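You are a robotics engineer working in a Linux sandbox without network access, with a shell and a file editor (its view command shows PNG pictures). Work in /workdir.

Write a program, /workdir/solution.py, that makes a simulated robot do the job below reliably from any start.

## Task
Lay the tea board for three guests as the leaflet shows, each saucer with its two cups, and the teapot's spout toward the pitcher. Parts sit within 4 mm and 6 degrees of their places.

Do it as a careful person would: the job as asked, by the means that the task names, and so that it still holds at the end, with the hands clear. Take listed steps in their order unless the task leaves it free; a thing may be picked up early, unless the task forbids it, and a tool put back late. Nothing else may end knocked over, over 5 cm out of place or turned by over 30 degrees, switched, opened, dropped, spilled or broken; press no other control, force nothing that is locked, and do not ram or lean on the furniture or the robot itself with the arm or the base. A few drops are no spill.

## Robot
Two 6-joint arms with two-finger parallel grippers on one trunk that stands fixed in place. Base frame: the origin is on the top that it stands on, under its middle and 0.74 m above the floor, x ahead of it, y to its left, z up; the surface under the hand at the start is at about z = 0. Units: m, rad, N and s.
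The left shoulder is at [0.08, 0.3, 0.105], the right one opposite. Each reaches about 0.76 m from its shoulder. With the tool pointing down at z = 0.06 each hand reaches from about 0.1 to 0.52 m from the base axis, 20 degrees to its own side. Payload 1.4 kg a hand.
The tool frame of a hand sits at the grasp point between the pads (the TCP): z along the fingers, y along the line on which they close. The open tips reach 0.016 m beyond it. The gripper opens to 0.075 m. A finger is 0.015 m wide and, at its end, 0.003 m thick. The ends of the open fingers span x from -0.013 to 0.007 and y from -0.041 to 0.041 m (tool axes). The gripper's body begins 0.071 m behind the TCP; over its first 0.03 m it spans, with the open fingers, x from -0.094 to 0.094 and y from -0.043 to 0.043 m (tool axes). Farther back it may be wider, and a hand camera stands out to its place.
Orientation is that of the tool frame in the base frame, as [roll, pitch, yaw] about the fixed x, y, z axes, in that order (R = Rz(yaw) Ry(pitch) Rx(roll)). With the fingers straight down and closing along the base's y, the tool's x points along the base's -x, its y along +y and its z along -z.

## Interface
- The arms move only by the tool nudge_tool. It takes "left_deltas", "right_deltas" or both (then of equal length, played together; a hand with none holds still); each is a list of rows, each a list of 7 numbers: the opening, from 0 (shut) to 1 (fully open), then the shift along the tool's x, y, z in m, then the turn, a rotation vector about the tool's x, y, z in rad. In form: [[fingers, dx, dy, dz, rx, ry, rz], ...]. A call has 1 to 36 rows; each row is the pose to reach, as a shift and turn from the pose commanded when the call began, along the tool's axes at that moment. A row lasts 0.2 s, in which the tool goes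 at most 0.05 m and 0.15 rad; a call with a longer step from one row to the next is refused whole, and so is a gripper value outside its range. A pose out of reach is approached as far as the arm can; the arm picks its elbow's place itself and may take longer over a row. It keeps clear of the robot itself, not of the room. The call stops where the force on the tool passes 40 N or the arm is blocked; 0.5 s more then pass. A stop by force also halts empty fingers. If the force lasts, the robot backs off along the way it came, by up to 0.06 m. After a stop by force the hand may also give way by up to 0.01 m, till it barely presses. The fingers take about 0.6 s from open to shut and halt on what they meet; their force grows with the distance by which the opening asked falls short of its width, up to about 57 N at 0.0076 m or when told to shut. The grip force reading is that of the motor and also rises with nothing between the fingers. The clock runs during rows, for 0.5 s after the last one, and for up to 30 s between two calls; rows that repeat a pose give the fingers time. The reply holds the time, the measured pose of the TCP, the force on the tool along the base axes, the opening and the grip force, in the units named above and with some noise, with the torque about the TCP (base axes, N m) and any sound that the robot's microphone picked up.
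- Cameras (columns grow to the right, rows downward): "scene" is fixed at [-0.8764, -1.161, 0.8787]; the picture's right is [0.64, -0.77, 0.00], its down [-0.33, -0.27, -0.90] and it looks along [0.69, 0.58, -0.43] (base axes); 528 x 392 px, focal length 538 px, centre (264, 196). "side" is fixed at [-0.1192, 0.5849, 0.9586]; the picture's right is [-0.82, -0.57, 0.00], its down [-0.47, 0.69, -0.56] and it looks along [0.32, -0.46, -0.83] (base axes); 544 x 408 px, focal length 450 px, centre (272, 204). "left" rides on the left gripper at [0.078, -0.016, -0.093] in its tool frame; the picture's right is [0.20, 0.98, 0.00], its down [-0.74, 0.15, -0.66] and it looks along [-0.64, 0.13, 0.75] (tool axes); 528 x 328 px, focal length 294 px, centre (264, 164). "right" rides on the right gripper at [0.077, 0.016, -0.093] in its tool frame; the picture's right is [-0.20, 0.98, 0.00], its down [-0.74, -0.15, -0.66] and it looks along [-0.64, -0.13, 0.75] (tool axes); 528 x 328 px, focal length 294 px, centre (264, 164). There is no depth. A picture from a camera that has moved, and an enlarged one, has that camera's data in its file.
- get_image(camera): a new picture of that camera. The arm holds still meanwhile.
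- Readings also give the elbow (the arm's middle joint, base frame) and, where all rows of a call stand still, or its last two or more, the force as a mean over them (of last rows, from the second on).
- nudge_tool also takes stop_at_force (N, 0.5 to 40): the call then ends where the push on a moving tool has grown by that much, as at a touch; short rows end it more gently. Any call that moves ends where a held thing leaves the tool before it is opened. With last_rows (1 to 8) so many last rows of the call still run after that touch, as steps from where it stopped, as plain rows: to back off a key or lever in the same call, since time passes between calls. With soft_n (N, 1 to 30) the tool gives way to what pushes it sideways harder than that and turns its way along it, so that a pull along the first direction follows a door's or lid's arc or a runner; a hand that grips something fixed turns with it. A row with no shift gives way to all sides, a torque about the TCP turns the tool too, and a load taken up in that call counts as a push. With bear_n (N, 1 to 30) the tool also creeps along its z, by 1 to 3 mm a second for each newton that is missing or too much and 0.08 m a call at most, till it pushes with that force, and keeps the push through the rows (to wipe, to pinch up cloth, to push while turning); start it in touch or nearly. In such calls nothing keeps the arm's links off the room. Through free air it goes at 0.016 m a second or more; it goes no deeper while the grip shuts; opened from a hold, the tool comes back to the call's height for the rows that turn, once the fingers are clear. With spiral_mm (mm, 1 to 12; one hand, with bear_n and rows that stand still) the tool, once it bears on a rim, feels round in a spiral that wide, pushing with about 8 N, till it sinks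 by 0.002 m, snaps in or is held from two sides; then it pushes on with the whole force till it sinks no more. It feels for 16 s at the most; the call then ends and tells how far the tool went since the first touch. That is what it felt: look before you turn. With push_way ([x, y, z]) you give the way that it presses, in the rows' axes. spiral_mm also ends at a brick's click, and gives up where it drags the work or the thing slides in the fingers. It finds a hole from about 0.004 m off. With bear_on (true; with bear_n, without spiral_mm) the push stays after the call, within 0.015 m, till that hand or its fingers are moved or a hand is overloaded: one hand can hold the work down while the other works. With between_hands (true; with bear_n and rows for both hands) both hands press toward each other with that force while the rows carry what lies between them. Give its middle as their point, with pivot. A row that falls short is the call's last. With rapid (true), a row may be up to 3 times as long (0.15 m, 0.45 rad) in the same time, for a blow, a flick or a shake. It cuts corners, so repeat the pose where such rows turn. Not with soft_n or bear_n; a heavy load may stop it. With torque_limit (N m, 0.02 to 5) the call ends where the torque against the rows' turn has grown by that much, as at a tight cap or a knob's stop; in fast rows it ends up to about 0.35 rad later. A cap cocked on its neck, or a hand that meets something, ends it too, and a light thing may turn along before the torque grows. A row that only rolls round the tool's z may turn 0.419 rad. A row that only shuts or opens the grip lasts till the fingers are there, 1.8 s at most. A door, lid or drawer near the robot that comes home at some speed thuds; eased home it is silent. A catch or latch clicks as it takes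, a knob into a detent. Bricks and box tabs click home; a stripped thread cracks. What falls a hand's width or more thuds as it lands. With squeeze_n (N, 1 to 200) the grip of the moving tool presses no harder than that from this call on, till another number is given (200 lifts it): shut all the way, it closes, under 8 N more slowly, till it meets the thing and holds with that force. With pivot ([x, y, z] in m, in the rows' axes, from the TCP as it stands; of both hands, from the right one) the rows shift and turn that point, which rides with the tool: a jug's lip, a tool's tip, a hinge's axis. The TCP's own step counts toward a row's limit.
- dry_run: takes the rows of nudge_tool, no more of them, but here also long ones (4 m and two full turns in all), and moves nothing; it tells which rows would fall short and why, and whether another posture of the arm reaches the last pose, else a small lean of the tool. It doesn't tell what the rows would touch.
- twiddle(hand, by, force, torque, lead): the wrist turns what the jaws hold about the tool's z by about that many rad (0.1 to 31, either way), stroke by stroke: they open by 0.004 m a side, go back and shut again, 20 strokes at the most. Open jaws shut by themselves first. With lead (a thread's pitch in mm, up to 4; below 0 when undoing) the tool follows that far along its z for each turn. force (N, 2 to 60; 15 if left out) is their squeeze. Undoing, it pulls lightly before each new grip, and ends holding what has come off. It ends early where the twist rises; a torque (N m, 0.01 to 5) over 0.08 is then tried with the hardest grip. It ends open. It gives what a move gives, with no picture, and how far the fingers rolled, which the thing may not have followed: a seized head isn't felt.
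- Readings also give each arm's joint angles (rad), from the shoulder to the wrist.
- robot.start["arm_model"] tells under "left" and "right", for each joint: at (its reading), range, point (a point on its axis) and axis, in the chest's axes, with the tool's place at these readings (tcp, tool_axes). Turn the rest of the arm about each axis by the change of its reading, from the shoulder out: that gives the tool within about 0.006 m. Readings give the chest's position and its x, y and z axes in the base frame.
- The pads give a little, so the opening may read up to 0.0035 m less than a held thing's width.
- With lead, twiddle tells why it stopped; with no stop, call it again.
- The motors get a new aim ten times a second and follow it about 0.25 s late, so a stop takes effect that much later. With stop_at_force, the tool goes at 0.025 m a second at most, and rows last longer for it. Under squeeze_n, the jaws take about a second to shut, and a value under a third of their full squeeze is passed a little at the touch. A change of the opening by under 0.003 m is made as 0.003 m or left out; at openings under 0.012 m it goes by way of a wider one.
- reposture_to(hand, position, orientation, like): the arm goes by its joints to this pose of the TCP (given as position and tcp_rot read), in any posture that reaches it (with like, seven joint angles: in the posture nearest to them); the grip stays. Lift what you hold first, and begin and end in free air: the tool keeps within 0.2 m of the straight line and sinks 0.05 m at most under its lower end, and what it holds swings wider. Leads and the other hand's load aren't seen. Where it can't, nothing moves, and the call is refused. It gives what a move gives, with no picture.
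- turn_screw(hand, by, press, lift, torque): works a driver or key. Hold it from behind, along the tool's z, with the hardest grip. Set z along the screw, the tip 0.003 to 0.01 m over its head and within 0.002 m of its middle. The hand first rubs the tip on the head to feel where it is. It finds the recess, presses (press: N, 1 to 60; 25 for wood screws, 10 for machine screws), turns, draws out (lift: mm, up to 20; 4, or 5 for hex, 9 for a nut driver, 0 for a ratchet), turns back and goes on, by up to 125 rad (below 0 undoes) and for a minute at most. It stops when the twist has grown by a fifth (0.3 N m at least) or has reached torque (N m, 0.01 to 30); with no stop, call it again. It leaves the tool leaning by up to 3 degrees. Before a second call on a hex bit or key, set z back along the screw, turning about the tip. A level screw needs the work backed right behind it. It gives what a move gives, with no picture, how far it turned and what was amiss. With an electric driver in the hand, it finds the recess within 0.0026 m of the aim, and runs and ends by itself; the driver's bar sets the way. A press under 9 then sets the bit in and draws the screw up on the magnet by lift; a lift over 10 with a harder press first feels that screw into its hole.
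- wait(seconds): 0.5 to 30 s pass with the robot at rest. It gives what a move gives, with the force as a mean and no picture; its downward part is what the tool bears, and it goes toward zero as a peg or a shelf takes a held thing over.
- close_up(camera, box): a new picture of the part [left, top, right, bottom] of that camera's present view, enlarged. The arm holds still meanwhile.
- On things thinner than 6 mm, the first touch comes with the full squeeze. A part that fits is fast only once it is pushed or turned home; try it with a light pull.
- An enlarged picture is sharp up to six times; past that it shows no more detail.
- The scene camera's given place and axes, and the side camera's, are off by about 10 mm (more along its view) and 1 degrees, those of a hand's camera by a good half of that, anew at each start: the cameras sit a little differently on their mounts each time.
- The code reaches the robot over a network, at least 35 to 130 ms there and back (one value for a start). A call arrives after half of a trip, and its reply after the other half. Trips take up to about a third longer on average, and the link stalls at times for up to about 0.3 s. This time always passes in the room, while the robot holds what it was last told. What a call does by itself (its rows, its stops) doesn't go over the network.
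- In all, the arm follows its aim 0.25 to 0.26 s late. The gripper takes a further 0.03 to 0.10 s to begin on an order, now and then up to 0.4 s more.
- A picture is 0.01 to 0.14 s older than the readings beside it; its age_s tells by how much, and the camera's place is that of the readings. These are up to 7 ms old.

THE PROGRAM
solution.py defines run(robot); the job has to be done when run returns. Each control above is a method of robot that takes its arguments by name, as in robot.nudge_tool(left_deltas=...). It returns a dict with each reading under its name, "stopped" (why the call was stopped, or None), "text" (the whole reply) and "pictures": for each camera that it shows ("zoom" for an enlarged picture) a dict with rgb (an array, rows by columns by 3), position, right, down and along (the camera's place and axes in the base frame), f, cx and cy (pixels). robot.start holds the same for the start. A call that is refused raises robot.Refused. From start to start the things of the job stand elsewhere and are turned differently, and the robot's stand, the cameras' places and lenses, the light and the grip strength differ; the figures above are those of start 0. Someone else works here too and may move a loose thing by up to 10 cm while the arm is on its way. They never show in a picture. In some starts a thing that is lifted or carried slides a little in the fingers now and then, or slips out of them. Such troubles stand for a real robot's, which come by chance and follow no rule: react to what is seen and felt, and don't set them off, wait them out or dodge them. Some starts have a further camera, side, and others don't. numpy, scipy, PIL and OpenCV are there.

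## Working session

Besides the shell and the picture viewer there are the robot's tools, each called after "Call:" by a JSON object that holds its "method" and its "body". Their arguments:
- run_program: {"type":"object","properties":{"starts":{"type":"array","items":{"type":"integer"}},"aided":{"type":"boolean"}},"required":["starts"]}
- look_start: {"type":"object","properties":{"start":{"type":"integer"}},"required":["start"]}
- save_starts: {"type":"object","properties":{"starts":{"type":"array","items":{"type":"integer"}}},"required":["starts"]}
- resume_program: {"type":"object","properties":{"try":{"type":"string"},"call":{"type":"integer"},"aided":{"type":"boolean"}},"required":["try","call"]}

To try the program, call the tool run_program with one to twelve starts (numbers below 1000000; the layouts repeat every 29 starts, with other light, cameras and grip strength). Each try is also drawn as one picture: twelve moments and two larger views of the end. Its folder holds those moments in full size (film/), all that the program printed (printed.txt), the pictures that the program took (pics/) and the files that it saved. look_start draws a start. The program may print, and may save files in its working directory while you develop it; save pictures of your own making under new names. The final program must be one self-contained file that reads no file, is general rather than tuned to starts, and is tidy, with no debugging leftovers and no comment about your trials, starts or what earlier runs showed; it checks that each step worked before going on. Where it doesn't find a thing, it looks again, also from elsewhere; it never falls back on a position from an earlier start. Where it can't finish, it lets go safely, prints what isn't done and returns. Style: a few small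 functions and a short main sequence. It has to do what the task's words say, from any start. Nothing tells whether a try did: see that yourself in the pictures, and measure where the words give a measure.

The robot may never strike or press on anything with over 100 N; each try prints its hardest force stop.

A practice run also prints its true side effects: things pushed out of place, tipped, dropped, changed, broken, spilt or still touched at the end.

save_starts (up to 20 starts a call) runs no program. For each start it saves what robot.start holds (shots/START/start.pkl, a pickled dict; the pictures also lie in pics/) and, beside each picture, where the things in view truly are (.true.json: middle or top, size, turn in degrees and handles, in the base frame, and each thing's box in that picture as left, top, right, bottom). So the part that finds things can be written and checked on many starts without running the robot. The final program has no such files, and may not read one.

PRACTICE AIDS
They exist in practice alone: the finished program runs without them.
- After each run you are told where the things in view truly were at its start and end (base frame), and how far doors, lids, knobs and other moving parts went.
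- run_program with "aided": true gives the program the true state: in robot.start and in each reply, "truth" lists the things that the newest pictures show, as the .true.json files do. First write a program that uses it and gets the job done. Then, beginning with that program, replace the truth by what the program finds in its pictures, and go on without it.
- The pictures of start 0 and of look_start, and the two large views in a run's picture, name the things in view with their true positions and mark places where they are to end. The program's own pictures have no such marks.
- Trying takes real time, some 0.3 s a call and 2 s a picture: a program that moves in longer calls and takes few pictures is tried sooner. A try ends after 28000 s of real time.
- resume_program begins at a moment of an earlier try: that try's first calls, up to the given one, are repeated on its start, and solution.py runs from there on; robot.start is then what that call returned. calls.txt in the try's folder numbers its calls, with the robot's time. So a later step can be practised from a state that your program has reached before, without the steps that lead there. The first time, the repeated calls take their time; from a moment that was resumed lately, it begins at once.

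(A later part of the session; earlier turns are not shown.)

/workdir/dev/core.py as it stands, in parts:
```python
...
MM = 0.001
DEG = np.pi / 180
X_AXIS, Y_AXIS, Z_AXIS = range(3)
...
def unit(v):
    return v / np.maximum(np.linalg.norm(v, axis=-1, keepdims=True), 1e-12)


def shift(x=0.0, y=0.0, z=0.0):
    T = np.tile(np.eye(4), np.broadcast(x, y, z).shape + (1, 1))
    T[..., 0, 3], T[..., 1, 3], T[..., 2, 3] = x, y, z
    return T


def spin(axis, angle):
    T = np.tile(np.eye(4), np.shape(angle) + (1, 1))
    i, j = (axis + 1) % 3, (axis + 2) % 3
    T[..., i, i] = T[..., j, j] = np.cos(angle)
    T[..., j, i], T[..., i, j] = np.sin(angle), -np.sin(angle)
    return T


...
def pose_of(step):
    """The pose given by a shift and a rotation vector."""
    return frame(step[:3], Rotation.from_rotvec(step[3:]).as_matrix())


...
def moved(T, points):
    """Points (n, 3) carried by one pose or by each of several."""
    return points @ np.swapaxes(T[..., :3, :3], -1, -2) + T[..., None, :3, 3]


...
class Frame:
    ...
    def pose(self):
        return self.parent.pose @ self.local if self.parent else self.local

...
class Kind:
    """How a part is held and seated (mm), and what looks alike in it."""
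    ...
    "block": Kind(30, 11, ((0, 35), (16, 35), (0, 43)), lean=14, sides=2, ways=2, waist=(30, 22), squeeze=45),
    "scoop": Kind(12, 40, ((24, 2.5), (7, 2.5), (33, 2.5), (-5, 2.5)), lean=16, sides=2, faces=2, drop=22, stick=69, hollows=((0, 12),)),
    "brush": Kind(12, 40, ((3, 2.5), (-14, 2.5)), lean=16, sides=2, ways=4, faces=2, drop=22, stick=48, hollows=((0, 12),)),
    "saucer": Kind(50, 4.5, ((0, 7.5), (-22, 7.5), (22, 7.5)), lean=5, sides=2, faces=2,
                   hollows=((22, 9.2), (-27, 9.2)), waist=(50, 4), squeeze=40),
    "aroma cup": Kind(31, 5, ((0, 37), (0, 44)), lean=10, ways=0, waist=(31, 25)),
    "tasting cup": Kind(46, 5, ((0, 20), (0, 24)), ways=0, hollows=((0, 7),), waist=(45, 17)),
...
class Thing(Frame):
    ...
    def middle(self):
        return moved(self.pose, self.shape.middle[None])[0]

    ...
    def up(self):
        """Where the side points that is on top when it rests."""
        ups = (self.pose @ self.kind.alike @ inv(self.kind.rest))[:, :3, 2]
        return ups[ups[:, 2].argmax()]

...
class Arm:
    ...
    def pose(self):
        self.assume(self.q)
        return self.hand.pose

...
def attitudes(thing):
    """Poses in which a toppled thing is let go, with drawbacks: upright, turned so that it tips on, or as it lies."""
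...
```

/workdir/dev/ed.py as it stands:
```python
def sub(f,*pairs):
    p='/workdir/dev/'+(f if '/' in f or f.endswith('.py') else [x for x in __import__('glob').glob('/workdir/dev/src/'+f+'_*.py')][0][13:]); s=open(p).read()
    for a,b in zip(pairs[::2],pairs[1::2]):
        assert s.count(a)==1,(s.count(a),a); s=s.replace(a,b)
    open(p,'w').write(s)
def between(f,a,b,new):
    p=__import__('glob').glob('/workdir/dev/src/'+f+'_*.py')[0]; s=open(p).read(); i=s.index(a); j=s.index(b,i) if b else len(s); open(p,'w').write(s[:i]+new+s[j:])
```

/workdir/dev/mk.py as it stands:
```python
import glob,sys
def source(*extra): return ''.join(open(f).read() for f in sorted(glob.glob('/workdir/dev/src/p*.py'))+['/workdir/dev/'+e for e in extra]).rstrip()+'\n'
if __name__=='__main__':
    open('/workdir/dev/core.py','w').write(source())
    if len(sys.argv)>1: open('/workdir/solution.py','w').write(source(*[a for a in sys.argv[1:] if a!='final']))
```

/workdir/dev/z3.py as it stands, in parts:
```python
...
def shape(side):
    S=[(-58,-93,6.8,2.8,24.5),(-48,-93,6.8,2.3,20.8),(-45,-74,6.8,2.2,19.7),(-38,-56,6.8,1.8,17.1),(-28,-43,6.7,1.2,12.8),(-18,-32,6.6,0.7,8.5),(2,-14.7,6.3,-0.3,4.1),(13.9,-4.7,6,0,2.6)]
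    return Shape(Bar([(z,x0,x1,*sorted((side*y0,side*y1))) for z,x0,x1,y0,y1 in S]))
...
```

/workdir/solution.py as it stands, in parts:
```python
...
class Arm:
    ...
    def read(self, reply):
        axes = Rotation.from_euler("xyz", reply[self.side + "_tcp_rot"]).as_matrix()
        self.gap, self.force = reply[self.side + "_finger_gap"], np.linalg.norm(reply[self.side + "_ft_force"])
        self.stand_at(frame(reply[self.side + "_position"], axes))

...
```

```bash
cd /workdir/dev; export OMP_NUM_THREADS=1 OPENBLAS_NUM_THREADS=1; cat > e10.py <<'E'
from ed import *
between('p8', "def attitudes(thing):", "def plan_righting", '''def attitudes(thing):
    """Poses in which a toppled thing is let go, with drawbacks: upright, turned so that it tips on, or as it lies."""
    kind, angle, axis = thing.kind, np.arccos(thing.up[2].clip(-1, 1)), unit(np.cross(thing.up + 1e-9, [0, 0, 1]))
    axes = (spin(Z_AXIS, np.arange(0, 360, 30) * DEG) @ thing.pose)[:, :3, 0] if angle > 160 * DEG else [axis]
    tall = thing.shape.high[2] > 0.55 * kind.width * MM and not kind.stick
    if kind.stick:
        partly = [(54 * DEG, thing.pose[:3, 2] * np.copysign(1, thing.pose[:3, 2] @ axis), 0.018, 2)]
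    elif tall:
        partly = [(75 * DEG, other, 0, 2) for other in axes if angle > 100 * DEG]
    else:
        partly = [(0.6 * angle, other, 0.018, 2) for other in axes]
    for turn, axis, height, drawback in [(angle, axis, 0, 0), *partly, (0, axis, 0, 4 if tall else 7)]:
        attitude = pose_of(np.r_[0, 0, 0, turn * axis]) @ shift(*-thing.middle) @ thing.pose
        attitude[2, 3] += height - moved(attitude, np.vstack(thing.shape.lumps))[:, 2].min()
        yield attitude, drawback + 50 * moved(attitude, thing.shape.middle[None])[0, 2]


''')
E
python e10.py; python mk.py; (timeout 500 python dry2.py 901 904 907 910 913 916 500 501 502 503 504 505 506 507 600 601 602 > o1.txt 2>&1 &) ; timeout 500 python dry2.py 0:16 2>&1 | cut -c1-200; sleep 15; cat o1.txt | cut -c1-200
```

```text
0 [ -36.5 -146.    54.3] white tasting cup 3 s R-wtc>r2.2/32,-30 wtc:r0.8/15,15
1 [  98.2 -142.4   34.6] strainer 1 s strainer:r0.8/15,15
2 [ -9.  175.   44.9] white tasting cup 2 s R-wtc>l2.9/32,-30 wtc:l0.8/10,10
3 [  80.9 -159.1   44.7] white tasting cup 9 s (wtc)strainer>l2.5/35,35 (wtc)pitcher>l2.7/15,15 R-wtc>l1.4/-33,30 pitcher:l1.1/20,20 strainer:l1.1/35,35 wtc:l0.8/10,10
4 [-11.4   0.1  45.1] green tasting cup 13 s (gtc)lid>l2.5/35,35 (gtc)infuser>l2.3/-30,-30 (gtc)teapot>l2.9/15,15 R-gtc>l7.2/-2,-2 R-gtc>r1.3/33,-30 teapot:l1.5/25,25 infuser:l1.0/-20,-20 lid:l1.2/35,
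5 [-119.1 -180.5   16. ] blue aroma cup 3 s R-bac>r2.3/40,-50 bac:r0.9/-10,-10
6 [-47.6 -52.4  34.9] strainer 1 s strainer:r0.8/10,10
7 [-57.9 149.4  41.7] white saucer 1 s ws:l1.7/35,35
8 [ -40.4 -157.3   54.3] green tasting cup 3 s R-gtc>l3.3/42,-20 gtc:l1.0/15,15
9 [-61.1  41.2  41.4] lid 1 s lid:l0.9/20,20
10 [  -6.8 -145.7   45.1] green tasting cup 2 s R-gtc>l1.7/43,-20 gtc:l0.9/-10,-10
11 [-94.3 171.3  54.2] pitcher 3 s R-pitcher>r3.2/50,-40 pitcher:r1.3/25,25
12 [ -46.  -107.8   50.4] white aroma cup 5 s R-wac>r5.7/20,20 R-wac>l2.1/40,-50 wac:l1.4/40,40
13 [-129.3  164.1   20.2] blue tasting cup 3 s R-btc>l3.0/19,-40 btc:r1.1/-20,-20
14 [-43.2  81.   41. ] block 2 s R-block>r2.3/60,-30 block:r1.5/20,20
15 [-47.  -17.2  32.7] white saucer 1 s ws:l1.0/25,25
901 [  -9.1 -295.5    6.2] scoop 1 s !no hand can take the scoop FAILED
904 [-6.5 59.  31.4] scoop 9 s (scoop)block>l2.0/5,5 (scoop)lid>l2.6/35,35 (scoop)infuser>r2.6/40,40 (scoop)teapot>l2.6/-45,-45 (scoop)grate>l2.0/-15,-15 (scoop)pan>l3.8/20,20 !no hand can take the sc
907 [-243.3  108.8    6.9] scoop 2 s (scoop)ws>l4.1/0,0 !no hand can take the scoop FAILED
910 [  49.1 -266.8    5.7] scoop 1 s !no hand can take the scoop FAILED
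913 [-139.1 -371.4    6.2] scoop 1 s !no hand can take the scoop FAILED
916 [  23.1 -291.1    5.9] scoop 1 s !no hand can take the scoop FAILED
500 [-17.6 128.6  58.1] pitcher 11 s R-pitcher>r4.5/40,-34 R-pitcher>r2.7/-30,60 pitcher>l2.7/25,25 pitcher:r1.3/20,20
501 [-19.6 139.7  50.8] block 7 s R-block>r4.0/40,-35 R-block>r5.5/10,10 R-block>r2.1/40,-50 block:r1.0/25,25
502 [-39.2 125.9  40.3] lid 4 s R-lid>l5.4/0,0 R-lid>l5.4/-10,-10 R-lid>l4.7/50,-25 lid:l0.9/20,20
503 [-70.4  82.1  35.5] strainer 3 s !no hand can take the strainer FAILED
504 [ 95.6 101.8  49.2] infuser 7 s R-infuser>l4.5/50,-25 R-infuser>l6.0/-10,-10 R-infuser>l2.1/-40,50 infuser:r0.9/25,25
505 [-51.3 122.3  49.5] infuser 7 s R-infuser>l4.3/-40,34 R-infuser>l6.0/10,10 R-infuser>l2.3/-30,60 infuser:r1.2/45,45
506 [-36.8 -16.3  59.7] white aroma cup 7 s R-wac>l3.8/40,-34 R-wac>r2.1/40,-50 wac:l1.5/45,45
507 [-127.3 -155.2   15.2] green tasting cup 5 s R-gtc>r4.4/40,-34 R-gtc>r1.4/-23,40 gtc:r0.8/20,20
```

```bash
cd /workdir/dev; cat t17.py; cat replay.py | head -60; cat ev.py
```

```text
from ov import *
import glob,os,core,time
core.note=lambda *a:0
np.set_printoptions(precision=0,suppress=True,linewidth=200)
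D=np.arange(-30,31,3)*DEG
def lip_scores(W,v,t):
    pose=v.room@t.pose; screens=W.screens(v,t)
    fit=fit_edges(v,t.shape,pose,np.diag(np.r_[[0.7*MM]*3,[0.7*DEG]*2,0.01*DEG]**2),screens)
    if not fit: return None
    pose=pose@pose_of(fit.step); out=[]; patch=None
    for d in D:
        turned=pose@spin(Z_AXIS,d); p,tg=v.edges(t.shape,turned,screens); q=moved(spin(Z_AXIS,d),p)
        k=(np.abs(np.arctan2(q[:,1],q[:,0]))<1.0)&(q[:,2]>0.055)
        if k.sum()<6: return None
        px,n,_=v.linearise(turned,p[k],tg[k]); patch=patch or Patch(v,px,25)
        off,clear=patch.match(px,n,1.2); out.append((np.mean(np.minimum(2*clear,1)*np.exp(-(off/1.0)**2)),k.sum()))
    out=np.array(out); return out[:,0]*out[:,1].mean()
if __name__=='__main__':
  for run in sorted(glob.glob('/workdir/runs/'+sys.argv[1])):
    if not os.path.exists(run+'/looks.pkl'): continue
    R=records(run); LL=pickles(run+'/looks.pkl'); res=[]
    ks=[k for k,l in enumerate(LL) if l['load']=='pitcher']
    if not ks: continue
    for l in LL[ks[0]-2:ks[0]]+LL[max(ks[-1]-2,ks[0]):ks[-1]+2]:
        tr=[t for c in range(l['call'],l['last']+1) for t in R[c][2].get('truth',[]) if 'pitcher' in t['name']]
        if not tr or 'pitcher' not in l['poses']: continue
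        S=np.zeros(len(D))
        for c in range(l['call'],l['last']+1):
            W,v=scene(run,c,l,R); s=lip_scores(W,v,W.things['pitcher'])
            if s is not None: S+=s
        err=(tr[0]['yaw']+180-heading(l['poses']['pitcher'])/DEG+180)%360-180
        if S.any():
            b=S.argmax(); res.append(f"{'H' if l['load'] else '-'}{l['last']-l['call']+1} {err:+.0f}/{D[b]/DEG:+.0f} {S[b]:.0f},{S[np.abs(D-D[b])>7*DEG].max():.0f}")
        else: res.append('none')
    print(run[14:].replace('_start',':'),*res,sep=' | ',flush=True)
"""Replays a run with its own solution.py (or with core.py + hooks if 'new'), dumping the looks."""
import sys,os,pickle,importlib.util,numpy as np
from PIL import Image
class Done(BaseException): pass
def records(run):
    f=open(f'{run}/rec.pkl','rb'); out=[]
    while True:
        try: out.append(pickle.load(f))
        except EOFError: return out
import functools,glob
@functools.cache
def files(run):
    F=sorted((f for f in glob.glob(f'{run}/pics/*.png') if '/000_' not in f),key=lambda f:int(os.path.basename(f).split('_')[0]))
    return dict(zip([k for k,r in enumerate(records(run)) if r[0] in('get_image','close_up')],F))
def with_pics(run,k,r):
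    for c,p in r.get('pictures',{}).items(): p['rgb']=np.array(Image.open(files(run)[k] if k else f'{run}/pics/000_{c}.png'))[...,:3]
    return r
class Stub:
    class Refused(Exception): pass
    def __init__(s,run,last=None): s.run,s.R,s.k=run,records(run)[:last],0; s.start=with_pics(run,0,s.R[0][2])
    def __getattr__(s,name):
        def call(**kw):
            s.k+=1
            if s.k>=len(s.R) or s.R[s.k][0]!=name: print('replay ends at',s.k,name); raise Done
            r=s.R[s.k][2]; return with_pics(s.run,s.k,dict(r,pictures={c:dict(p) for c,p in r.get('pictures',{}).items()}))
        return call
def module(path):
    spec=importlib.util.spec_from_file_location('sol',path); m=importlib.util.module_from_spec(spec); sys.modules['sol']=m; spec.loader.exec_module(m); return m
if __name__=='__main__':
    run=os.path.abspath(sys.argv[1]); m=module(run+'/solution.py'); stub=Stub(run); f=open(run+'/looks.pkl','wb'); look=m.Job.look
    def dumped(job,arm,*a,**k):
        out=look(job,arm,*a,**k); pickle.dump(dict(call=stub.k,side=arm.side,q=arm.q,gap=arm.gap,mount=arm.camera.local,camera=arm.camera.pose,hue=arm.table_hue,load=arm.load and arm.load.name,poses={t.name:t.pose for t in job.world.known()},seen={t.name:v for t,v in out[1].items()}),f); return out
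    m.Job.look=dumped; m.note=lambda *a:None
    try: m.plain_run(stub)
    except Done: pass
"""ev.py run [last call] [-v] [-nofixed]: replays the run's looks with the present code; errors of held thing against support"""
import sys,time,os,pickle,numpy as np; from replay import *; from mk import source; from ov import pickles
os.makedirs('/tmp/ev',exist_ok=True); run='/workdir/runs/'+sys.argv[1]; os.chdir('/tmp/ev'); path=f'/tmp/ev/sol{os.getpid()}.py'; open(path,'w').write(source('hooks.py')); m=module(path); globals().update({k:v for k,v in vars(m).items() if k not in('run','__name__')})
NAME={'drip pan':'pan','bamboo grate':'grate','clay teapot':'teapot','teapot infuser':'infuser','clay lid':'lid','sharing pitcher':'pitcher','copper strainer':'strainer','tool block':'block','bamboo scoop':'scoop','pot brush':'brush'}
def name(n): return NAME.get(n,n.replace('oblong ',''))
last=int(sys.argv[2]) if len(sys.argv)>2 and sys.argv[2].isdigit() else 9999
m.DEV['log']=sys.stdout if '-v' in sys.argv else open(f'/tmp/ev/{sys.argv[1]}.log','w'); m.event=lambda *a:0; m.dump_look=lambda *a:0
stub=Stub(run); job=Job(stub); job.survey(); job.enlist_cameras(); T=job.world.things; arms={a.side:a for a in job.arms}; R=stub.R; t0=time.process_time()
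def goto(c):
    for k in range(stub.k+1,c+1):
        for a in job.arms:
            if a.side+'_deltas' in R[k][1]: a.read(R[k][2])
    stub.k=c; m.DEV['calls']=c
END={name(t['name']):t for r in R for t in r[2].get('truth',[])}; rows=[]
def main():
  for c,what,*a in pickles(run+'/events.pkl'):
    if c>last: break
    goto(c)
    if what=='look':
        arm=arms[a[0]]; w=[T[n] for n in a[1]]
        for p in job.parts: p.placed=p.name in a[3]
        if not w[0].known: print('unknown',w[0].name); continue
        if '-nofixed' in sys.argv: a[2]['closely']=False
        try: job.look(arm,*w,**a[2])
        except Failed as e: print(c,'FAILED',e)
        m.say(''); tr={name(t['name']):t for t in R[c+1][2].get('truth',[])}; t=w[0]
        if t.held and len(w)>1 and t.name in tr and np.linalg.norm(np.array(END[t.name]['centre'][:2])-t.target[:2,3])<0.02:
            mid=t.shape.middle[None]; est=(moved(t.pose,mid)-moved(t.target,mid))[0]; true=np.array(tr[t.name]['centre'])-END[t.name]['centre']
            tilt=np.degrees(np.arccos(t.pose[2,2])); rows.append((t.name,c,(est-true)*1e3,tilt-tr[t.name]['tilt']))
    elif what=='hold': t=T[a[0]]; hand=job.world.filter.members[a[1]]; arm=next(x for x in job.arms if x.hand is hand); arm.assume(arm.q); t.hold(hand,a[2],a[3]); arm.load=t
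    elif what=='release':
        t=T[a[0]]; arm=next(x for x in job.arms if x.load is t); arm.load=None; arm.assume(arm.q); t.release(t.support if a[1] else None)
    elif what=='lose':
        T[a[0]].lose()
        for x in job.arms: x.load=None
    elif what=='search' and not T[a[0]].known:
        L=next((l for l in pickles(run+'/looks.pkl') if l['call']>c and a[0] in l['poses']),None)
        if L: T[a[0]].rest_at(L['poses'][a[0]],GUESSED/2); T[a[0]].known=True
if '-p' in sys.argv:
    import cProfile,pstats; cProfile.run('main()','/tmp/ev/prof'); pstats.Stats('/tmp/ev/prof').sort_stats('cumtime').print_stats(22)
else: main()
for n in dict.fromkeys(r[0] for r in rows): print(f'{n:18}',*[f"{r[1]}{r[2]}{r[3]:.0f}" for r in rows if r[0]==n][:4])
E=np.array([r[2] for r in rows]); print('rms',np.sqrt((E**2).mean(0)).round(2).tolist(),'max',np.abs(E).max(0),'cpu',round(time.process_time()-t0))
```

```bash
cd /workdir/dev; export OMP_NUM_THREADS=1 OPENBLAS_NUM_THREADS=1; cat > e10.py <<'E'
from ed import *
sub('p8', "(0.6 * angle, other, 0.018, 2)", "(0.6 * angle, other, 0.01 + 0.005 * angle, 2)")
sub('p6', """    "scoop": Kind(12, 40, ((24, 2.5), (7, 2.5), (33, 2.5), (-5, 2.5)), lean=16, sides=2, faces=2, drop=22, stick=69, hollows=((0, 12),)),
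    "brush": Kind(12, 40, ((3, 2.5), (-14, 2.5)), lean=16, sides=2, ways=4, faces=2, drop=22, stick=48, hollows=((0, 12),)),
""", """    "scoop": Kind(12, 40, ((24, 2.5), (7, 2.5), (33, 2.5), (-5, 2.5)), lean=16, sides=2, faces=2, drop=22, stick=69,
                  hollows=((0, 12),), waist=(12, 3.5)),
    "brush": Kind(12, 40, ((3, 2.5), (-14, 2.5)), lean=16, sides=2, ways=4, faces=2, drop=22, stick=48,
                  hollows=((0, 12),)),
""")
E
python e10.py; python mk.py; (timeout 500 python dry2.py 901 907 910 913 916 503 511 600 601 602 > o1.txt 2>&1 &) ; timeout 550 python ev.py 034_start26 300 2>&1 | tail -12 | cut -c1-200; grep -o "lip[-0-9]*:[0-9/]*" /tmp/ev/034_start26.log | tr '\n' ' '; cat o1.txt | cut -c1-200
```

```text
pan                52[ 0.1 -0.2 -0.4]-0 56[ 0.3 -0.2 -0.7]-0 68[-0.3 -0.9 -0.6]1
grate              89[-0.6  0.2  0.8]-0 93[-1.1  0.6  0.5]0 101[-1.  -0.4  0.7]0
teapot             119[ 0.4 -0.9  0.5]0 123[-0.1 -0.   0.2]-0 133[-0.4 -0.1  0.3]0 138[-0.7 -0.2 -0.2]0
infuser            166[-1.3  1.3 -0.3]0 170[-1.5  1.   0.6]0 182[ 0.7  0.  -0. ]0
lid                199[ 0.7  2.2 -0.8]0 203[ 0.5  1.6 -0.6]0 213[-2.6 -1.6 -0.6]0 218[-0.6  0.1 -0.1]-0
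pitcher            247[-1.3 -0.2 -0.8]-0 251[-1.9 -0.6 -0.4]0 263[-1.5 -0.4 -1.4]1
strainer           279[-0.1 -1.5  0.3]1 283[-0.3 -1.7  0.9]0 291[-0.4 -0.9  0. ]0
rms [0.96, 0.96, 0.57] max [2.6 2.2 1.4] cpu 32
lip0:22/22 lip9:52/46 lip0:59/59 lip0:57/57 901 [  -9.1 -295.5    6.2] scoop 4 s R-scoop>r4.2/0,0 [126>90] R-scoop>r4.2/10,10 [36>0] scoop>r3.1/5,5 scoop:l2.0/-35,55
907 [-243.3  108.8    6.9] scoop 3 s (scoop)ws>l4.1/0,0 !no hand can take the scoop FAILED
910 [  49.1 -266.8    5.7] scoop 4 s R-scoop>r4.2/0,0 [126>90] R-scoop>l4.8/40,40 [36>0] scoop>l3.1/10,10 scoop:l1.9/-35,55
913 [-139.1 -371.4    6.2] scoop 3 s R-scoop>r4.2/0,0 [126>90] R-scoop>r4.2/0,0 [36>0] scoop>r3.1/10,10 scoop:r2.0/-30,60
916 [  23.1 -291.1    5.9] scoop 3 s R-scoop>r4.2/10,10 [126>90] R-scoop>l4.3/10,10 [36>0] scoop:l2.1/-35,55

602 [ 83.2 129.3  61.1] teapot 7 s R-teapot>l2.1/41,-10 [0>0] teapot>l2.8/-35,-35 teapot:l1.9/50,50
```

```bash
cd /workdir/dev; cp -r src src_ctx13; python mk.py hooks.py; python -c "import ast;ast.parse(open('/workdir/solution.py').read())"; pgrep -fa python | head; df -h /workdir | tail -1; du -sh /workdir/runs
```

```text
13958 timeout 500 python dry2.py 901 907 910 913 916 503 511 600 601 602
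/dev/vda        252G  7.2G   75G   9% /
5.5G	/workdir/runs
```

```bash
sleep 20; cut -c1-200 /workdir/dev/o1.txt | tail -5; pkill -f dry2.py; echo
```

```text
913 [-139.1 -371.4    6.2] scoop 3 s R-scoop>r4.2/0,0 [126>90] R-scoop>r4.2/0,0 [36>0] scoop>r3.1/10,10 scoop:r2.0/-30,60
916 [  23.1 -291.1    5.9] scoop 3 s R-scoop>r4.2/10,10 [126>90] R-scoop>l4.3/10,10 [36>0] scoop:l2.1/-35,55
503 [-70.4  82.1  35.5] strainer 71 s R-strainer>l5.8/50,-58 [72>180] R-strainer>r6.1/50,-58 [72>180] R-strainer>r5.7/50,-58 [72>180] R-strainer>r5.8/50,-58 [72>180] R-strainer>r5.7/50,-58 [72>180] R-
ot 9 s R-teapot>l6.7/-7,-7 [113>113] R-teapot>l5.9/-10,-10 [38>51] R-teapot>l8.2/50,50 [51>51] R-teapot>r2.1/-41,10 [0>0] teapot:l2.2/50,50
602 [ 83.2 129.3  61.1] teapot 7 s R-teapot>l2.1/41,-10 [0>0] teapot>l2.8/-35,-35 teapot:l1.9/50,50
```

Call:
{"method": "run_program", "body": {"starts": [100,101,102,103,104,105,106,107,108,109], "aided": true}}

```text
start 100: the program ran to its end; ended at 1007 s after 775 calls; force stops 0; side effects: none; picture: runs/035_start100/film.png
truly, at the start (base frame, m): drip pan middle [0.193, -0.031, 0.015], turned -134.0 degrees; bamboo grate middle [0.325, -0.076, 0.009], turned -75.0 degrees; clay teapot middle [0.465, -0.082, 0.031], turned -88.0 degrees; teapot infuser middle [0.124, -0.174, 0.024], turned 74.0 degrees; clay lid middle [0.346, -0.269, 0.016], turned 165.0 degrees; sharing pitcher middle [0.551, -0.025, 0.033], turned -95.0 degrees; copper strainer middle [0.56, -0.208, 0.01], turned -31.0 degrees; tool block middle [0.465, -0.244, 0.025], turned 148.0 degrees; bamboo scoop middle [0.529, 0.297, 0.006], turned 23.0 degrees; pot brush middle [0.552, 0.131, 0.006], turned -169.0 degrees; green oblong saucer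 middle [0.361, 0.471, 0.008], turned 89.0 degrees; green tasting cup middle [0.173, 0.271, 0.015], turned -146.0 degrees; green aroma cup middle [0.579, 0.603, 0.025], turned 127.0 degrees; white oblong saucer middle [0.513, 0.459, 0.008], turned -78.0 degrees; white tasting cup middle [0.295, 0.574, 0.015], turned -99.0 degrees; white aroma cup middle [0.652, 0.477, 0.025], turned 47.0 degrees
truly, at the end (base frame, m): drip pan middle [0.418, 0.224, 0.023], turned -90.0 degrees; bamboo grate middle [0.419, 0.224, 0.041], turned -90.0 degrees; clay teapot middle [0.42, 0.222, 0.076], turned -92.0 degrees; teapot infuser middle [0.421, 0.224, 0.092], turned -167.0 degrees; clay lid middle [0.421, 0.224, 0.125], turned -135.0 degrees; sharing pitcher middle [0.416, 0.082, 0.053], turned -91.0 degrees; copper strainer middle [0.416, 0.081, 0.089], turned -32.0 degrees; tool block middle [0.418, 0.34, 0.039], turned 88.0 degrees; bamboo scoop middle [0.435, 0.34, 0.093], turned -92.0 degrees; pot brush middle [0.4, 0.34, 0.089], turned -92.0 degrees; green oblong saucer middle [0.316, 0.312, 0.029], turned -90.0 degrees; green tasting cup middle [0.316, 0.291, 0.046], turned 124.0 degrees; green aroma cup middle [0.317, 0.339, 0.056], turned 64.0 degrees; white oblong saucer middle [0.316, 0.199, 0.029], turned -90.0 degrees; white tasting cup middle [0.317, 0.177, 0.046], turned 170.0 degrees; white aroma cup middle [0.317, 0.226, 0.056], turned 83.0 degrees
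The tea board is laid.

start 101: the program ran to its end; ended at 900 s after 651 calls; force stops 0; side effects: none; picture: runs/035_start101/film.png
truly, at the start (base frame, m): drip pan middle [0.163, -0.431, 0.015], turned -108.0 degrees; bamboo grate middle [0.154, -0.167, 0.009], turned -13.0 degrees; clay teapot middle [0.388, -0.379, 0.031], turned -116.0 degrees; teapot infuser middle [0.446, -0.516, 0.024], turned -103.0 degrees; clay lid middle [0.364, -0.51, 0.016], turned -88.0 degrees; sharing pitcher middle [0.546, -0.594, 0.033], turned -51.0 degrees; copper strainer middle [0.569, -0.419, 0.01], turned -154.0 degrees; tool block middle [0.363, -0.569, 0.025], turned 92.0 degrees; bamboo scoop middle [0.545, -0.023, 0.006], turned 6.0 degrees; pot brush middle [0.523, -0.177, 0.006], turned -177.0 degrees; green oblong saucer middle [0.349, 0.157, 0.008], turned -41.0 degrees; green tasting cup middle [0.469, 0.243, 0.015], turned 111.0 degrees; green aroma cup middle [0.343, 0.331, 0.025], turned 141.0 degrees; white oblong saucer middle [0.117, -0.026, 0.008], turned -35.0 degrees; white tasting cup middle [0.492, 0.341, 0.015], turned -95.0 degrees; white aroma cup middle [0.51, 0.126, 0.025], turned -115.0 degrees
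truly, at the end (base frame, m): drip pan middle [0.417, -0.076, 0.023], turned 89.0 degrees; bamboo grate middle [0.418, -0.076, 0.041], turned 89.0 degrees; clay teapot middle [0.419, -0.078, 0.076], turned -92.0 degrees; teapot infuser middle [0.42, -0.077, 0.092], turned -46.0 degrees; clay lid middle [0.419, -0.077, 0.125], turned -61.0 degrees; sharing pitcher middle [0.417, -0.219, 0.053], turned -88.0 degrees; copper strainer middle [0.417, -0.22, 0.089], turned -154.0 degrees; tool block middle [0.417, 0.04, 0.039], turned 90.0 degrees; bamboo scoop middle [0.435, 0.04, 0.093], turned -92.0 degrees; pot brush middle [0.398, 0.04, 0.089], turned -89.0 degrees; green oblong saucer middle [0.315, 0.014, 0.029], turned -90.0 degrees; green tasting cup middle [0.315, -0.009, 0.046], turned -69.0 degrees; green aroma cup middle [0.316, 0.041, 0.056], turned 80.0 degrees; white oblong saucer middle [0.315, -0.099, 0.029], turned -90.0 degrees; white tasting cup middle [0.315, -0.122, 0.046], turned 175.0 degrees; white aroma cup middle [0.316, -0.073, 0.056], turned 155.0 degrees
The tea board is laid.

start 102: the program ran to its end; ended at 997 s after 725 calls; force stops 0; side effects: none; picture: runs/035_start102/film.png
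truly, at the start (base frame, m): drip pan middle [0.194, 0.061, 0.015], turned -114.0 degrees; bamboo grate middle [0.207, -0.181, 0.009], turned 168.0 degrees; clay teapot middle [0.417, -0.186, 0.031], turned -94.0 degrees; teapot infuser middle [0.393, -0.322, 0.024], turned 172.0 degrees; clay lid middle [0.175, -0.072, 0.016], turned 34.0 degrees; sharing pitcher middle [0.545, -0.097, 0.033], turned -97.0 degrees; copper strainer middle [0.572, -0.232, 0.01], turned -105.0 degrees; tool block middle [0.566, -0.336, 0.025], turned -2.0 degrees; bamboo scoop middle [0.537, 0.203, 0.006], turned -16.0 degrees; pot brush middle [0.523, 0.019, 0.006], turned 177.0 degrees; green oblong saucer middle [0.159, 0.408, 0.008], turned -179.0 degrees; green tasting cup middle [0.641, 0.343, 0.015], turned 81.0 degrees; green aroma cup middle [0.615, 0.446, 0.025], turned -96.0 degrees; white oblong saucer middle [0.393, 0.498, 0.008], turned 52.0 degrees; white tasting cup middle [0.35, 0.348, 0.015], turned 156.0 degrees; white aroma cup middle [0.517, 0.521, 0.025], turned 22.0 degrees
truly, at the end (base frame, m): drip pan middle [0.418, 0.125, 0.023], turned -90.0 degrees; bamboo grate middle [0.418, 0.125, 0.041], turned -90.0 degrees; clay teapot middle [0.419, 0.123, 0.076], turned -89.0 degrees; teapot infuser middle [0.42, 0.125, 0.092], turned -130.0 degrees; clay lid middle [0.421, 0.125, 0.125], turned 4.0 degrees; sharing pitcher middle [0.418, -0.018, 0.053], turned -88.0 degrees; copper strainer middle [0.419, -0.018, 0.089], turned -74.0 degrees; tool block middle [0.418, 0.24, 0.039], turned -90.0 degrees; bamboo scoop middle [0.436, 0.24, 0.093], turned -90.0 degrees; pot brush middle [0.4, 0.24, 0.089], turned -90.0 degrees; green oblong saucer middle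 [0.316, 0.213, 0.029], turned -90.0 degrees; green tasting cup middle [0.316, 0.19, 0.046], turned -10.0 degrees; green aroma cup middle [0.316, 0.24, 0.056], turned -97.0 degrees; white oblong saucer middle [0.316, 0.1, 0.029], turned -90.0 degrees; white tasting cup middle [0.316, 0.078, 0.046], turned 65.0 degrees; white aroma cup middle [0.317, 0.126, 0.056], turned -69.0 degrees
The tea board is laid.

start 103: the program ran to its end; ended at 948 s after 676 calls; force stops 0; side effects: none; picture: runs/035_start103/film.png
truly, at the start (base frame, m): drip pan middle [0.121, -0.029, 0.015], turned 106.0 degrees; bamboo grate middle [0.317, -0.493, 0.009], turned -16.0 degrees; clay teapot middle [0.344, -0.268, 0.031], turned -143.0 degrees; teapot infuser middle [0.583, -0.384, 0.024], turned 44.0 degrees; clay lid middle [0.3, -0.389, 0.016], turned -4.0 degrees; sharing pitcher middle [0.583, -0.294, 0.033], turned 175.0 degrees; copper strainer middle [0.488, -0.36, 0.01], turned -43.0 degrees; tool block middle [0.161, -0.363, 0.025], turned 103.0 degrees; bamboo scoop middle [0.559, 0.06, 0.006], turned 6.0 degrees; pot brush middle [0.548, -0.115, 0.006], turned -160.0 degrees; green oblong saucer middle [0.425, 0.378, 0.008], turned -25.0 degrees; green tasting cup middle [0.607, 0.234, 0.015], turned 171.0 degrees; green aroma cup middle [0.529, 0.281, 0.025], turned -75.0 degrees; white oblong saucer middle [0.206, 0.476, 0.008], turned -170.0 degrees; white tasting cup middle [0.455, 0.269, 0.015], turned 153.0 degrees; white aroma cup middle [0.302, 0.235, 0.025], turned 5.0 degrees
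truly, at the end (base frame, m): drip pan middle [0.417, 0.026, 0.023], turned 90.0 degrees; bamboo grate middle [0.417, 0.026, 0.041], turned 90.0 degrees; clay teapot middle [0.419, 0.024, 0.076], turned -89.0 degrees; teapot infuser middle [0.419, 0.027, 0.092], turned 74.0 degrees; clay lid middle [0.42, 0.026, 0.125], turned 26.0 degrees; sharing pitcher middle [0.417, -0.117, 0.053], turned -89.0 degrees; copper strainer middle [0.418, -0.118, 0.089], turned -13.0 degrees; tool block middle [0.418, 0.14, 0.039], turned 90.0 degrees; bamboo scoop middle [0.436, 0.14, 0.093], turned -90.0 degrees; green oblong saucer middle [0.315, 0.114, 0.029], turned -90.0 degrees; green tasting cup middle [0.316, 0.091, 0.046], turned 141.0 degrees; green aroma cup middle [0.316, 0.141, 0.056], turned -134.0 degrees; white oblong saucer middle [0.316, 0.0, 0.029], turned -91.0 degrees; white tasting cup middle [0.316, -0.023, 0.046], turned 61.0 degrees; white aroma cup middle [0.317, 0.026, 0.056], turned -56.0 degrees; blue oblong saucer middle [0.315, -0.113, 0.029], turned -91.0 degrees
The tea board is laid.

start 104: the program ran to its end; ended at 878 s after 635 calls; force stops 0; side effects: none; picture: runs/035_start104/film.png
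truly, at the start (base frame, m): drip pan middle [0.124, -0.471, 0.015], turned -157.0 degrees; bamboo grate middle [0.286, -0.561, 0.009], turned -86.0 degrees; clay teapot middle [0.441, -0.533, 0.031], turned -100.0 degrees; teapot infuser middle [0.315, -0.703, 0.024], turned -1.0 degrees; clay lid middle [0.293, -0.784, 0.016], turned 171.0 degrees; sharing pitcher middle [0.616, -0.52, 0.033], turned -135.0 degrees; copper strainer middle [0.506, -0.672, 0.01], turned 114.0 degrees; tool block middle [0.198, -0.635, 0.025], turned 43.0 degrees; bamboo scoop middle [0.487, -0.146, 0.006], turned 14.0 degrees; pot brush middle [0.483, -0.344, 0.006], turned 166.0 degrees; green oblong saucer middle [0.281, 0.097, 0.008], turned 24.0 degrees; green tasting cup middle [0.519, 0.064, 0.015], turned -64.0 degrees; green aroma cup middle [0.164, -0.084, 0.025], turned -107.0 degrees; white oblong saucer middle [0.381, 0.015, 0.008], turned -89.0 degrees; white tasting cup middle [0.422, 0.162, 0.015], turned -93.0 degrees; white aroma cup middle [0.52, 0.199, 0.025], turned -145.0 degrees
truly, at the end (base frame, m): drip pan middle [0.367, -0.225, 0.023], turned 89.0 degrees; bamboo grate middle [0.368, -0.225, 0.041], turned 89.0 degrees; clay teapot middle [0.369, -0.227, 0.076], turned -91.0 degrees; teapot infuser middle [0.37, -0.225, 0.092], turned 58.0 degrees; clay lid middle [0.37, -0.225, 0.125], turned -99.0 degrees; sharing pitcher middle [0.368, -0.368, 0.053], turned -90.0 degrees; copper strainer middle [0.368, -0.367, 0.089], turned 144.0 degrees; tool block middle [0.366, -0.11, 0.039], turned 89.0 degrees; bamboo scoop middle [0.384, -0.11, 0.093], turned -91.0 degrees; pot brush middle [0.348, -0.11, 0.089], turned -92.0 degrees; green oblong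 saucer middle [0.266, -0.138, 0.029], turned -90.0 degrees; green tasting cup middle [0.266, -0.161, 0.046], turned -154.0 degrees; green aroma cup middle [0.266, -0.111, 0.056], turned -107.0 degrees; white oblong saucer middle [0.266, -0.251, 0.029], turned -90.0 degrees; white tasting cup middle [0.266, -0.272, 0.046], turned -122.0 degrees; white aroma cup middle [0.266, -0.225, 0.056], turned 125.0 degrees
The tea board is laid.

start 105: the program ran to its end; ended at 1102 s after 740 calls; force stops 0; side effects: none; picture: runs/035_start105/film.png
truly, at the start (base frame, m): drip pan middle [0.009, -0.154, 0.015], turned -146.0 degrees; bamboo grate middle [0.233, -0.242, 0.009], turned 18.0 degrees; clay teapot middle [0.45, -0.239, 0.031], turned -83.0 degrees; teapot infuser middle [0.325, -0.455, 0.024], turned -97.0 degrees; clay lid middle [0.229, -0.406, 0.016], turned 88.0 degrees; sharing pitcher middle [0.613, -0.245, 0.033], turned 100.0 degrees; copper strainer middle [0.591, -0.395, 0.01], turned -123.0 degrees; tool block middle [0.402, -0.374, 0.025], turned -129.0 degrees; bamboo scoop middle [0.472, 0.115, 0.006], turned -4.0 degrees; pot brush middle [0.482, -0.081, 0.006], turned 176.0 degrees; green oblong saucer middle [0.148, 0.046, 0.008], turned -81.0 degrees; green tasting cup middle [0.537, 0.338, 0.015], turned 164.0 degrees; green aroma cup middle [0.409, 0.467, 0.025], turned 80.0 degrees; white oblong saucer middle [0.429, 0.327, 0.008], turned -129.0 degrees; white tasting cup middle [0.162, 0.509, 0.015], turned 28.0 degrees; white aroma cup middle [0.506, 0.457, 0.025], turned 179.0 degrees
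truly, at the end (base frame, m): drip pan middle [0.368, 0.076, 0.023], turned -90.0 degrees; bamboo grate middle [0.369, 0.076, 0.041], turned 90.0 degrees; clay teapot middle [0.37, 0.074, 0.076], turned -90.0 degrees; teapot infuser middle [0.371, 0.076, 0.092], turned -3.0 degrees; clay lid middle [0.371, 0.077, 0.125], turned 147.0 degrees; sharing pitcher middle [0.367, -0.067, 0.053], turned -89.0 degrees; copper strainer middle [0.367, -0.068, 0.089], turned -62.0 degrees; tool block middle [0.367, 0.19, 0.039], turned -90.0 degrees; bamboo scoop middle [0.385, 0.19, 0.093], turned -90.0 degrees; pot brush middle [0.349, 0.19, 0.089], turned -90.0 degrees; green oblong saucer middle [0.265, 0.163, 0.029], turned -90.0 degrees; green tasting cup middle [0.265, 0.14, 0.046], turned 74.0 degrees; green aroma cup middle [0.266, 0.19, 0.056], turned 80.0 degrees; white oblong saucer middle [0.265, 0.049, 0.029], turned -90.0 degrees; white tasting cup middle [0.266, 0.027, 0.046], turned 178.0 degrees; white aroma cup middle [0.266, 0.075, 0.056], turned 89.0 degrees
The tea board is laid.

start 106: the program ran to its end; ended at 973 s after 641 calls; force stops 0; side effects: none; picture: runs/035_start106/film.png
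truly, at the start (base frame, m): drip pan middle [0.276, -0.174, 0.015], turned -98.0 degrees; bamboo grate middle [0.361, -0.177, 0.009], turned -89.0 degrees; clay teapot middle [0.457, -0.212, 0.031], turned 92.0 degrees; teapot infuser middle [0.086, -0.145, 0.024], turned 111.0 degrees; clay lid middle [0.269, -0.419, 0.016], turned 158.0 degrees; sharing pitcher middle [0.59, -0.248, 0.033], turned -148.0 degrees; copper strainer middle [0.349, -0.322, 0.01], turned 133.0 degrees; tool block middle [0.169, 0.036, 0.025], turned 3.0 degrees; bamboo scoop middle [0.527, 0.128, 0.006], turned -12.0 degrees; pot brush middle [0.524, -0.058, 0.006], turned 176.0 degrees; green oblong saucer middle [0.24, 0.341, 0.008], turned 166.0 degrees; green tasting cup middle [0.602, 0.389, 0.015], turned -156.0 degrees; green aroma cup middle [0.168, 0.181, 0.025], turned 84.0 degrees; white oblong saucer middle [0.438, 0.365, 0.008], turned -152.0 degrees; white tasting cup middle [0.214, 0.433, 0.015], turned -154.0 degrees; white aroma cup middle [0.362, 0.491, 0.025], turned 29.0 degrees
truly, at the end (base frame, m): drip pan middle [0.417, 0.124, 0.023], turned -91.0 degrees; bamboo grate middle [0.418, 0.123, 0.041], turned -91.0 degrees; clay teapot middle [0.418, 0.12, 0.076], turned -88.0 degrees; teapot infuser middle [0.418, 0.122, 0.092], turned 164.0 degrees; clay lid middle [0.417, 0.122, 0.125], turned -173.0 degrees; sharing pitcher middle [0.418, -0.017, 0.053], turned -89.0 degrees; copper strainer middle [0.418, -0.018, 0.089], turned -164.0 degrees; tool block middle [0.417, 0.24, 0.039], turned 90.0 degrees; bamboo scoop middle [0.435, 0.24, 0.093], turned -89.0 degrees; pot brush middle [0.4, 0.24, 0.089], turned -90.0 degrees; green oblong saucer middle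 [0.314, 0.212, 0.029], turned -90.0 degrees; green tasting cup middle [0.315, 0.19, 0.046], turned 114.0 degrees; green aroma cup middle [0.315, 0.238, 0.056], turned 84.0 degrees; white oblong saucer middle [0.316, 0.099, 0.029], turned -90.0 degrees; white tasting cup middle [0.316, 0.076, 0.046], turned 116.0 degrees; white aroma cup middle [0.317, 0.126, 0.056], turned -60.0 degrees
The tea board is laid.

start 107: the program ran to its end; ended at 1107 s after 721 calls; force stops 0; side effects: none; picture: runs/035_start107/film.png
truly, at the start (base frame, m): drip pan middle [0.158, -0.048, 0.015], turned 148.0 degrees; bamboo grate middle [0.321, -0.215, 0.009], turned -96.0 degrees; clay teapot middle [0.453, -0.17, 0.031], turned -85.0 degrees; teapot infuser middle [0.546, -0.39, 0.024], turned -138.0 degrees; clay lid middle [0.241, -0.403, 0.016], turned 173.0 degrees; sharing pitcher middle [0.453, -0.326, 0.033], turned -56.0 degrees; copper strainer middle [0.584, -0.23, 0.01], turned 50.0 degrees; tool block middle [0.126, -0.189, 0.025], turned 75.0 degrees; bamboo scoop middle [0.516, 0.19, 0.006], turned -8.0 degrees; pot brush middle [0.513, 0.031, 0.006], turned -169.0 degrees; green oblong saucer middle [0.346, 0.388, 0.008], turned 74.0 degrees; green tasting cup middle [0.57, 0.315, 0.015], turned -135.0 degrees; green aroma cup middle [0.16, 0.403, 0.025], turned -53.0 degrees; white oblong saucer middle [0.099, 0.162, 0.008], turned 21.0 degrees; white tasting cup middle [0.461, 0.52, 0.015], turned -69.0 degrees; white aroma cup middle [0.329, 0.534, 0.025], turned 73.0 degrees
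truly, at the end (base frame, m): drip pan middle [0.417, 0.126, 0.023], turned 90.0 degrees; bamboo grate middle [0.418, 0.126, 0.041], turned -90.0 degrees; clay teapot middle [0.419, 0.124, 0.076], turned -91.0 degrees; teapot infuser middle [0.42, 0.127, 0.092], turned -81.0 degrees; clay lid middle [0.421, 0.127, 0.125], turned -38.0 degrees; sharing pitcher middle [0.417, -0.017, 0.053], turned -87.0 degrees; copper strainer middle [0.418, -0.018, 0.089], turned 50.0 degrees; tool block middle [0.417, 0.24, 0.039], turned 90.0 degrees; bamboo scoop middle [0.435, 0.239, 0.093], turned -90.0 degrees; pot brush middle [0.399, 0.24, 0.089], turned -90.0 degrees; green oblong saucer middle [0.315, 0.213, 0.029], turned -90.0 degrees; green tasting cup middle [0.314, 0.19, 0.046], turned 134.0 degrees; green aroma cup middle [0.316, 0.239, 0.056], turned -54.0 degrees; white oblong saucer middle [0.314, 0.099, 0.029], turned -90.0 degrees; white tasting cup middle [0.315, 0.077, 0.046], turned 170.0 degrees; white aroma cup middle [0.314, 0.126, 0.056], turned 13.0 degrees
The tea board is laid.

start 108: the program ran to its end; ended at 1056 s after 722 calls; force stops 0; side effects: none; picture: runs/035_start108/film.png
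truly, at the start (base frame, m): drip pan middle [0.098, -0.091, 0.015], turned 170.0 degrees; bamboo grate middle [0.138, 0.145, 0.009], turned 115.0 degrees; clay teapot middle [0.495, -0.088, 0.031], turned -79.0 degrees; teapot infuser middle [0.39, -0.261, 0.024], turned 179.0 degrees; clay lid middle [0.259, -0.068, 0.016], turned 142.0 degrees; sharing pitcher middle [0.559, -0.261, 0.033], turned 147.0 degrees; copper strainer middle [0.374, -0.092, 0.01], turned 87.0 degrees; tool block middle [0.241, -0.215, 0.025], turned 60.0 degrees; bamboo scoop middle [0.536, 0.274, 0.006], turned 5.0 degrees; pot brush middle [0.513, 0.098, 0.006], turned 175.0 degrees; green oblong saucer middle [0.513, 0.487, 0.008], turned -103.0 degrees; green tasting cup middle [0.424, 0.602, 0.015], turned -164.0 degrees; green aroma cup middle [0.24, 0.549, 0.025], turned 159.0 degrees; white oblong saucer middle [0.606, 0.534, 0.008], turned 82.0 degrees; white tasting cup middle [0.172, 0.543, 0.015], turned -74.0 degrees; white aroma cup middle [0.318, 0.586, 0.025], turned 59.0 degrees
truly, at the end (base frame, m): drip pan middle [0.418, 0.224, 0.023], turned -90.0 degrees; bamboo grate middle [0.418, 0.224, 0.041], turned -91.0 degrees; clay teapot middle [0.419, 0.221, 0.076], turned -90.0 degrees; teapot infuser middle [0.42, 0.222, 0.092], turned -153.0 degrees; clay lid middle [0.42, 0.222, 0.125], turned -37.0 degrees; sharing pitcher middle [0.417, 0.081, 0.053], turned -87.0 degrees; copper strainer middle [0.418, 0.081, 0.089], turned 149.0 degrees; tool block middle [0.418, 0.34, 0.039], turned 90.0 degrees; bamboo scoop middle [0.436, 0.34, 0.093], turned -90.0 degrees; pot brush middle [0.399, 0.34, 0.089], turned -90.0 degrees; green oblong saucer middle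 [0.316, 0.313, 0.029], turned -90.0 degrees; green tasting cup middle [0.317, 0.291, 0.046], turned 107.0 degrees; green aroma cup middle [0.315, 0.341, 0.056], turned 100.0 degrees; white oblong saucer middle [0.315, 0.199, 0.029], turned -90.0 degrees; white tasting cup middle [0.316, 0.178, 0.046], turned 107.0 degrees; white aroma cup middle [0.315, 0.226, 0.056], turned 28.0 degrees
The tea board is laid.

start 109: the program ran to its end; ended at 959 s after 651 calls; force stops 0; side effects: none; picture: runs/035_start109/film.png
truly, at the start (base frame, m): drip pan middle [0.146, -0.495, 0.015], turned 142.0 degrees; bamboo grate middle [0.308, -0.459, 0.009], turned 41.0 degrees; clay teapot middle [0.472, -0.531, 0.031], turned -101.0 degrees; teapot infuser middle [0.233, -0.608, 0.024], turned -73.0 degrees; clay lid middle [0.322, -0.588, 0.016], turned -132.0 degrees; sharing pitcher middle [0.572, -0.452, 0.033], turned -97.0 degrees; copper strainer middle [0.666, -0.537, 0.01], turned 4.0 degrees; tool block middle [0.512, -0.651, 0.025], turned -119.0 degrees; bamboo scoop middle [0.51, -0.13, 0.006], turned 5.0 degrees; pot brush middle [0.524, -0.294, 0.006], turned 176.0 degrees; green oblong saucer middle [0.161, 0.039, 0.008], turned -143.0 degrees; green tasting cup middle [0.361, 0.233, 0.015], turned 13.0 degrees; green aroma cup middle [0.454, 0.137, 0.025], turned -118.0 degrees; white oblong saucer middle [0.403, 0.048, 0.008], turned -40.0 degrees; white tasting cup middle [0.26, 0.22, 0.015], turned 69.0 degrees; white aroma cup middle [0.57, 0.114, 0.025], turned -18.0 degrees
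truly, at the end (base frame, m): drip pan middle [0.417, -0.174, 0.023], turned -90.0 degrees; bamboo grate middle [0.417, -0.174, 0.041], turned -91.0 degrees; clay teapot middle [0.418, -0.175, 0.076], turned -91.0 degrees; teapot infuser middle [0.419, -0.173, 0.092], turned -16.0 degrees; clay lid middle [0.418, -0.174, 0.125], turned -74.0 degrees; sharing pitcher middle [0.418, -0.318, 0.053], turned -90.0 degrees; copper strainer middle [0.417, -0.318, 0.089], turned 34.0 degrees; tool block middle [0.416, -0.06, 0.039], turned -90.0 degrees; bamboo scoop middle [0.434, -0.06, 0.093], turned -90.0 degrees; pot brush middle [0.398, -0.06, 0.089], turned -90.0 degrees; green oblong saucer middle [0.315, -0.086, 0.029], turned -90.0 degrees; green tasting cup middle [0.316, -0.109, 0.046], turned -77.0 degrees; green aroma cup middle [0.314, -0.06, 0.056], turned -149.0 degrees; white oblong saucer middle [0.315, -0.201, 0.029], turned -91.0 degrees; white tasting cup middle [0.316, -0.222, 0.046], turned 38.0 degrees; white aroma cup middle [0.317, -0.175, 0.056], turned -109.0 degrees
The tea board is laid.
```

```bash
cd /workdir/runs; for r in 035_*; do echo "== $r"; grep "TROUBLE\|END\|LOST\|DRAG\|CRASH\|STOPPED\|FOUND\|RIGHT\|route tight [34]" $r/log.txt | cut -c1-130; echo "blocked: $(grep -c blocked $r/log.txt)" $(grep -o "lip-\?[1-9][0-9]*:[0-9/]*" $r/log.txt | tr '\n' ' '); done
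```

```text
== 035_start100
[775 1005s] END real 1784 cpu 234 rss 328
blocked: 5
== 035_start101
[651 898s] END real 1595 cpu 227 rss 324
blocked: 1 lip3:27/27
== 035_start102
[203 264s] TROUBLE the pitcher has to be taken in another way
[208 271s] TROUBLE the board is not where it was
[215 289s] FOUND board [368.9  99.1  12.6] 0 table truth None
[725 995s] END real 1694 cpu 234 rss 331
blocked: 2 lip3:26/26 lip3:24/24
== 035_start103
[676 946s] END real 1720 cpu 231 rss 313
blocked: 1 lip-3:38/38
== 035_start104
[635 876s] END real 1502 cpu 221 rss 325
blocked: 0
== 035_start105
[55 106s] TROUBLE the fingers can't get at the pan
[218 293s] TROUBLE the pitcher has to be taken in another way
[440 603s] TROUBLE it slipped out of the fingers
[449 621s] FOUND white saucer [437.5 343.4   7.1] 0 table truth ([0.445, 0.347, 0.008], 0)
[486 702s] TROUBLE it slipped out of the fingers
[495 724s] FOUND blue saucer [226.9 359.3   7. ] 0 table truth None
[740 1101s] END real 1882 cpu 299 rss 332
blocked: 0 lip-3:26/26 lip-3:28/28
== 035_start106
[241 368s] FOUND scoop [521.  130.6   5.9] 0 table truth ([0.527, 0.128, 0.006], 90)
[641 972s] END real 1582 cpu 208 rss 318
blocked: 3
== 035_start107
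[102 170s] TROUBLE it slipped out of the fingers
[112 195s] FOUND grate [ 320.4 -217.3    8.8] 0 table truth ([0.322, -0.214, 0.009], 0)
[321 488s] TROUBLE the scoop has slid too far in the fingers
[441 672s] DRAG white saucer 0.5427079023771718 [ 28.2 -10.3]
[456 706s] FOUND white saucer [109.3 155.1   7.1] 0 table truth ([0.113, 0.158, 0.008], 0)
[721 1105s] END real 1794 cpu 287 rss 454
blocked: 1
== 035_start108
[451 650s] TROUBLE the white saucer has to be taken in another way
[453 652s] TROUBLE the white saucer is not where it was
[459 665s] FOUND white saucer [597.5 542.4   7.1] 0 table truth ([0.606, 0.534, 0.008], 0)
[722 1054s] END real 1886 cpu 267 rss 330
blocked: 2 lip-21:24/23 lip-3:42/42
== 035_start109
[341 472s] DRAG brush -0.30324167980611183 
[651 956s] END real 1694 cpu 234 rss 344
blocked: 2
```

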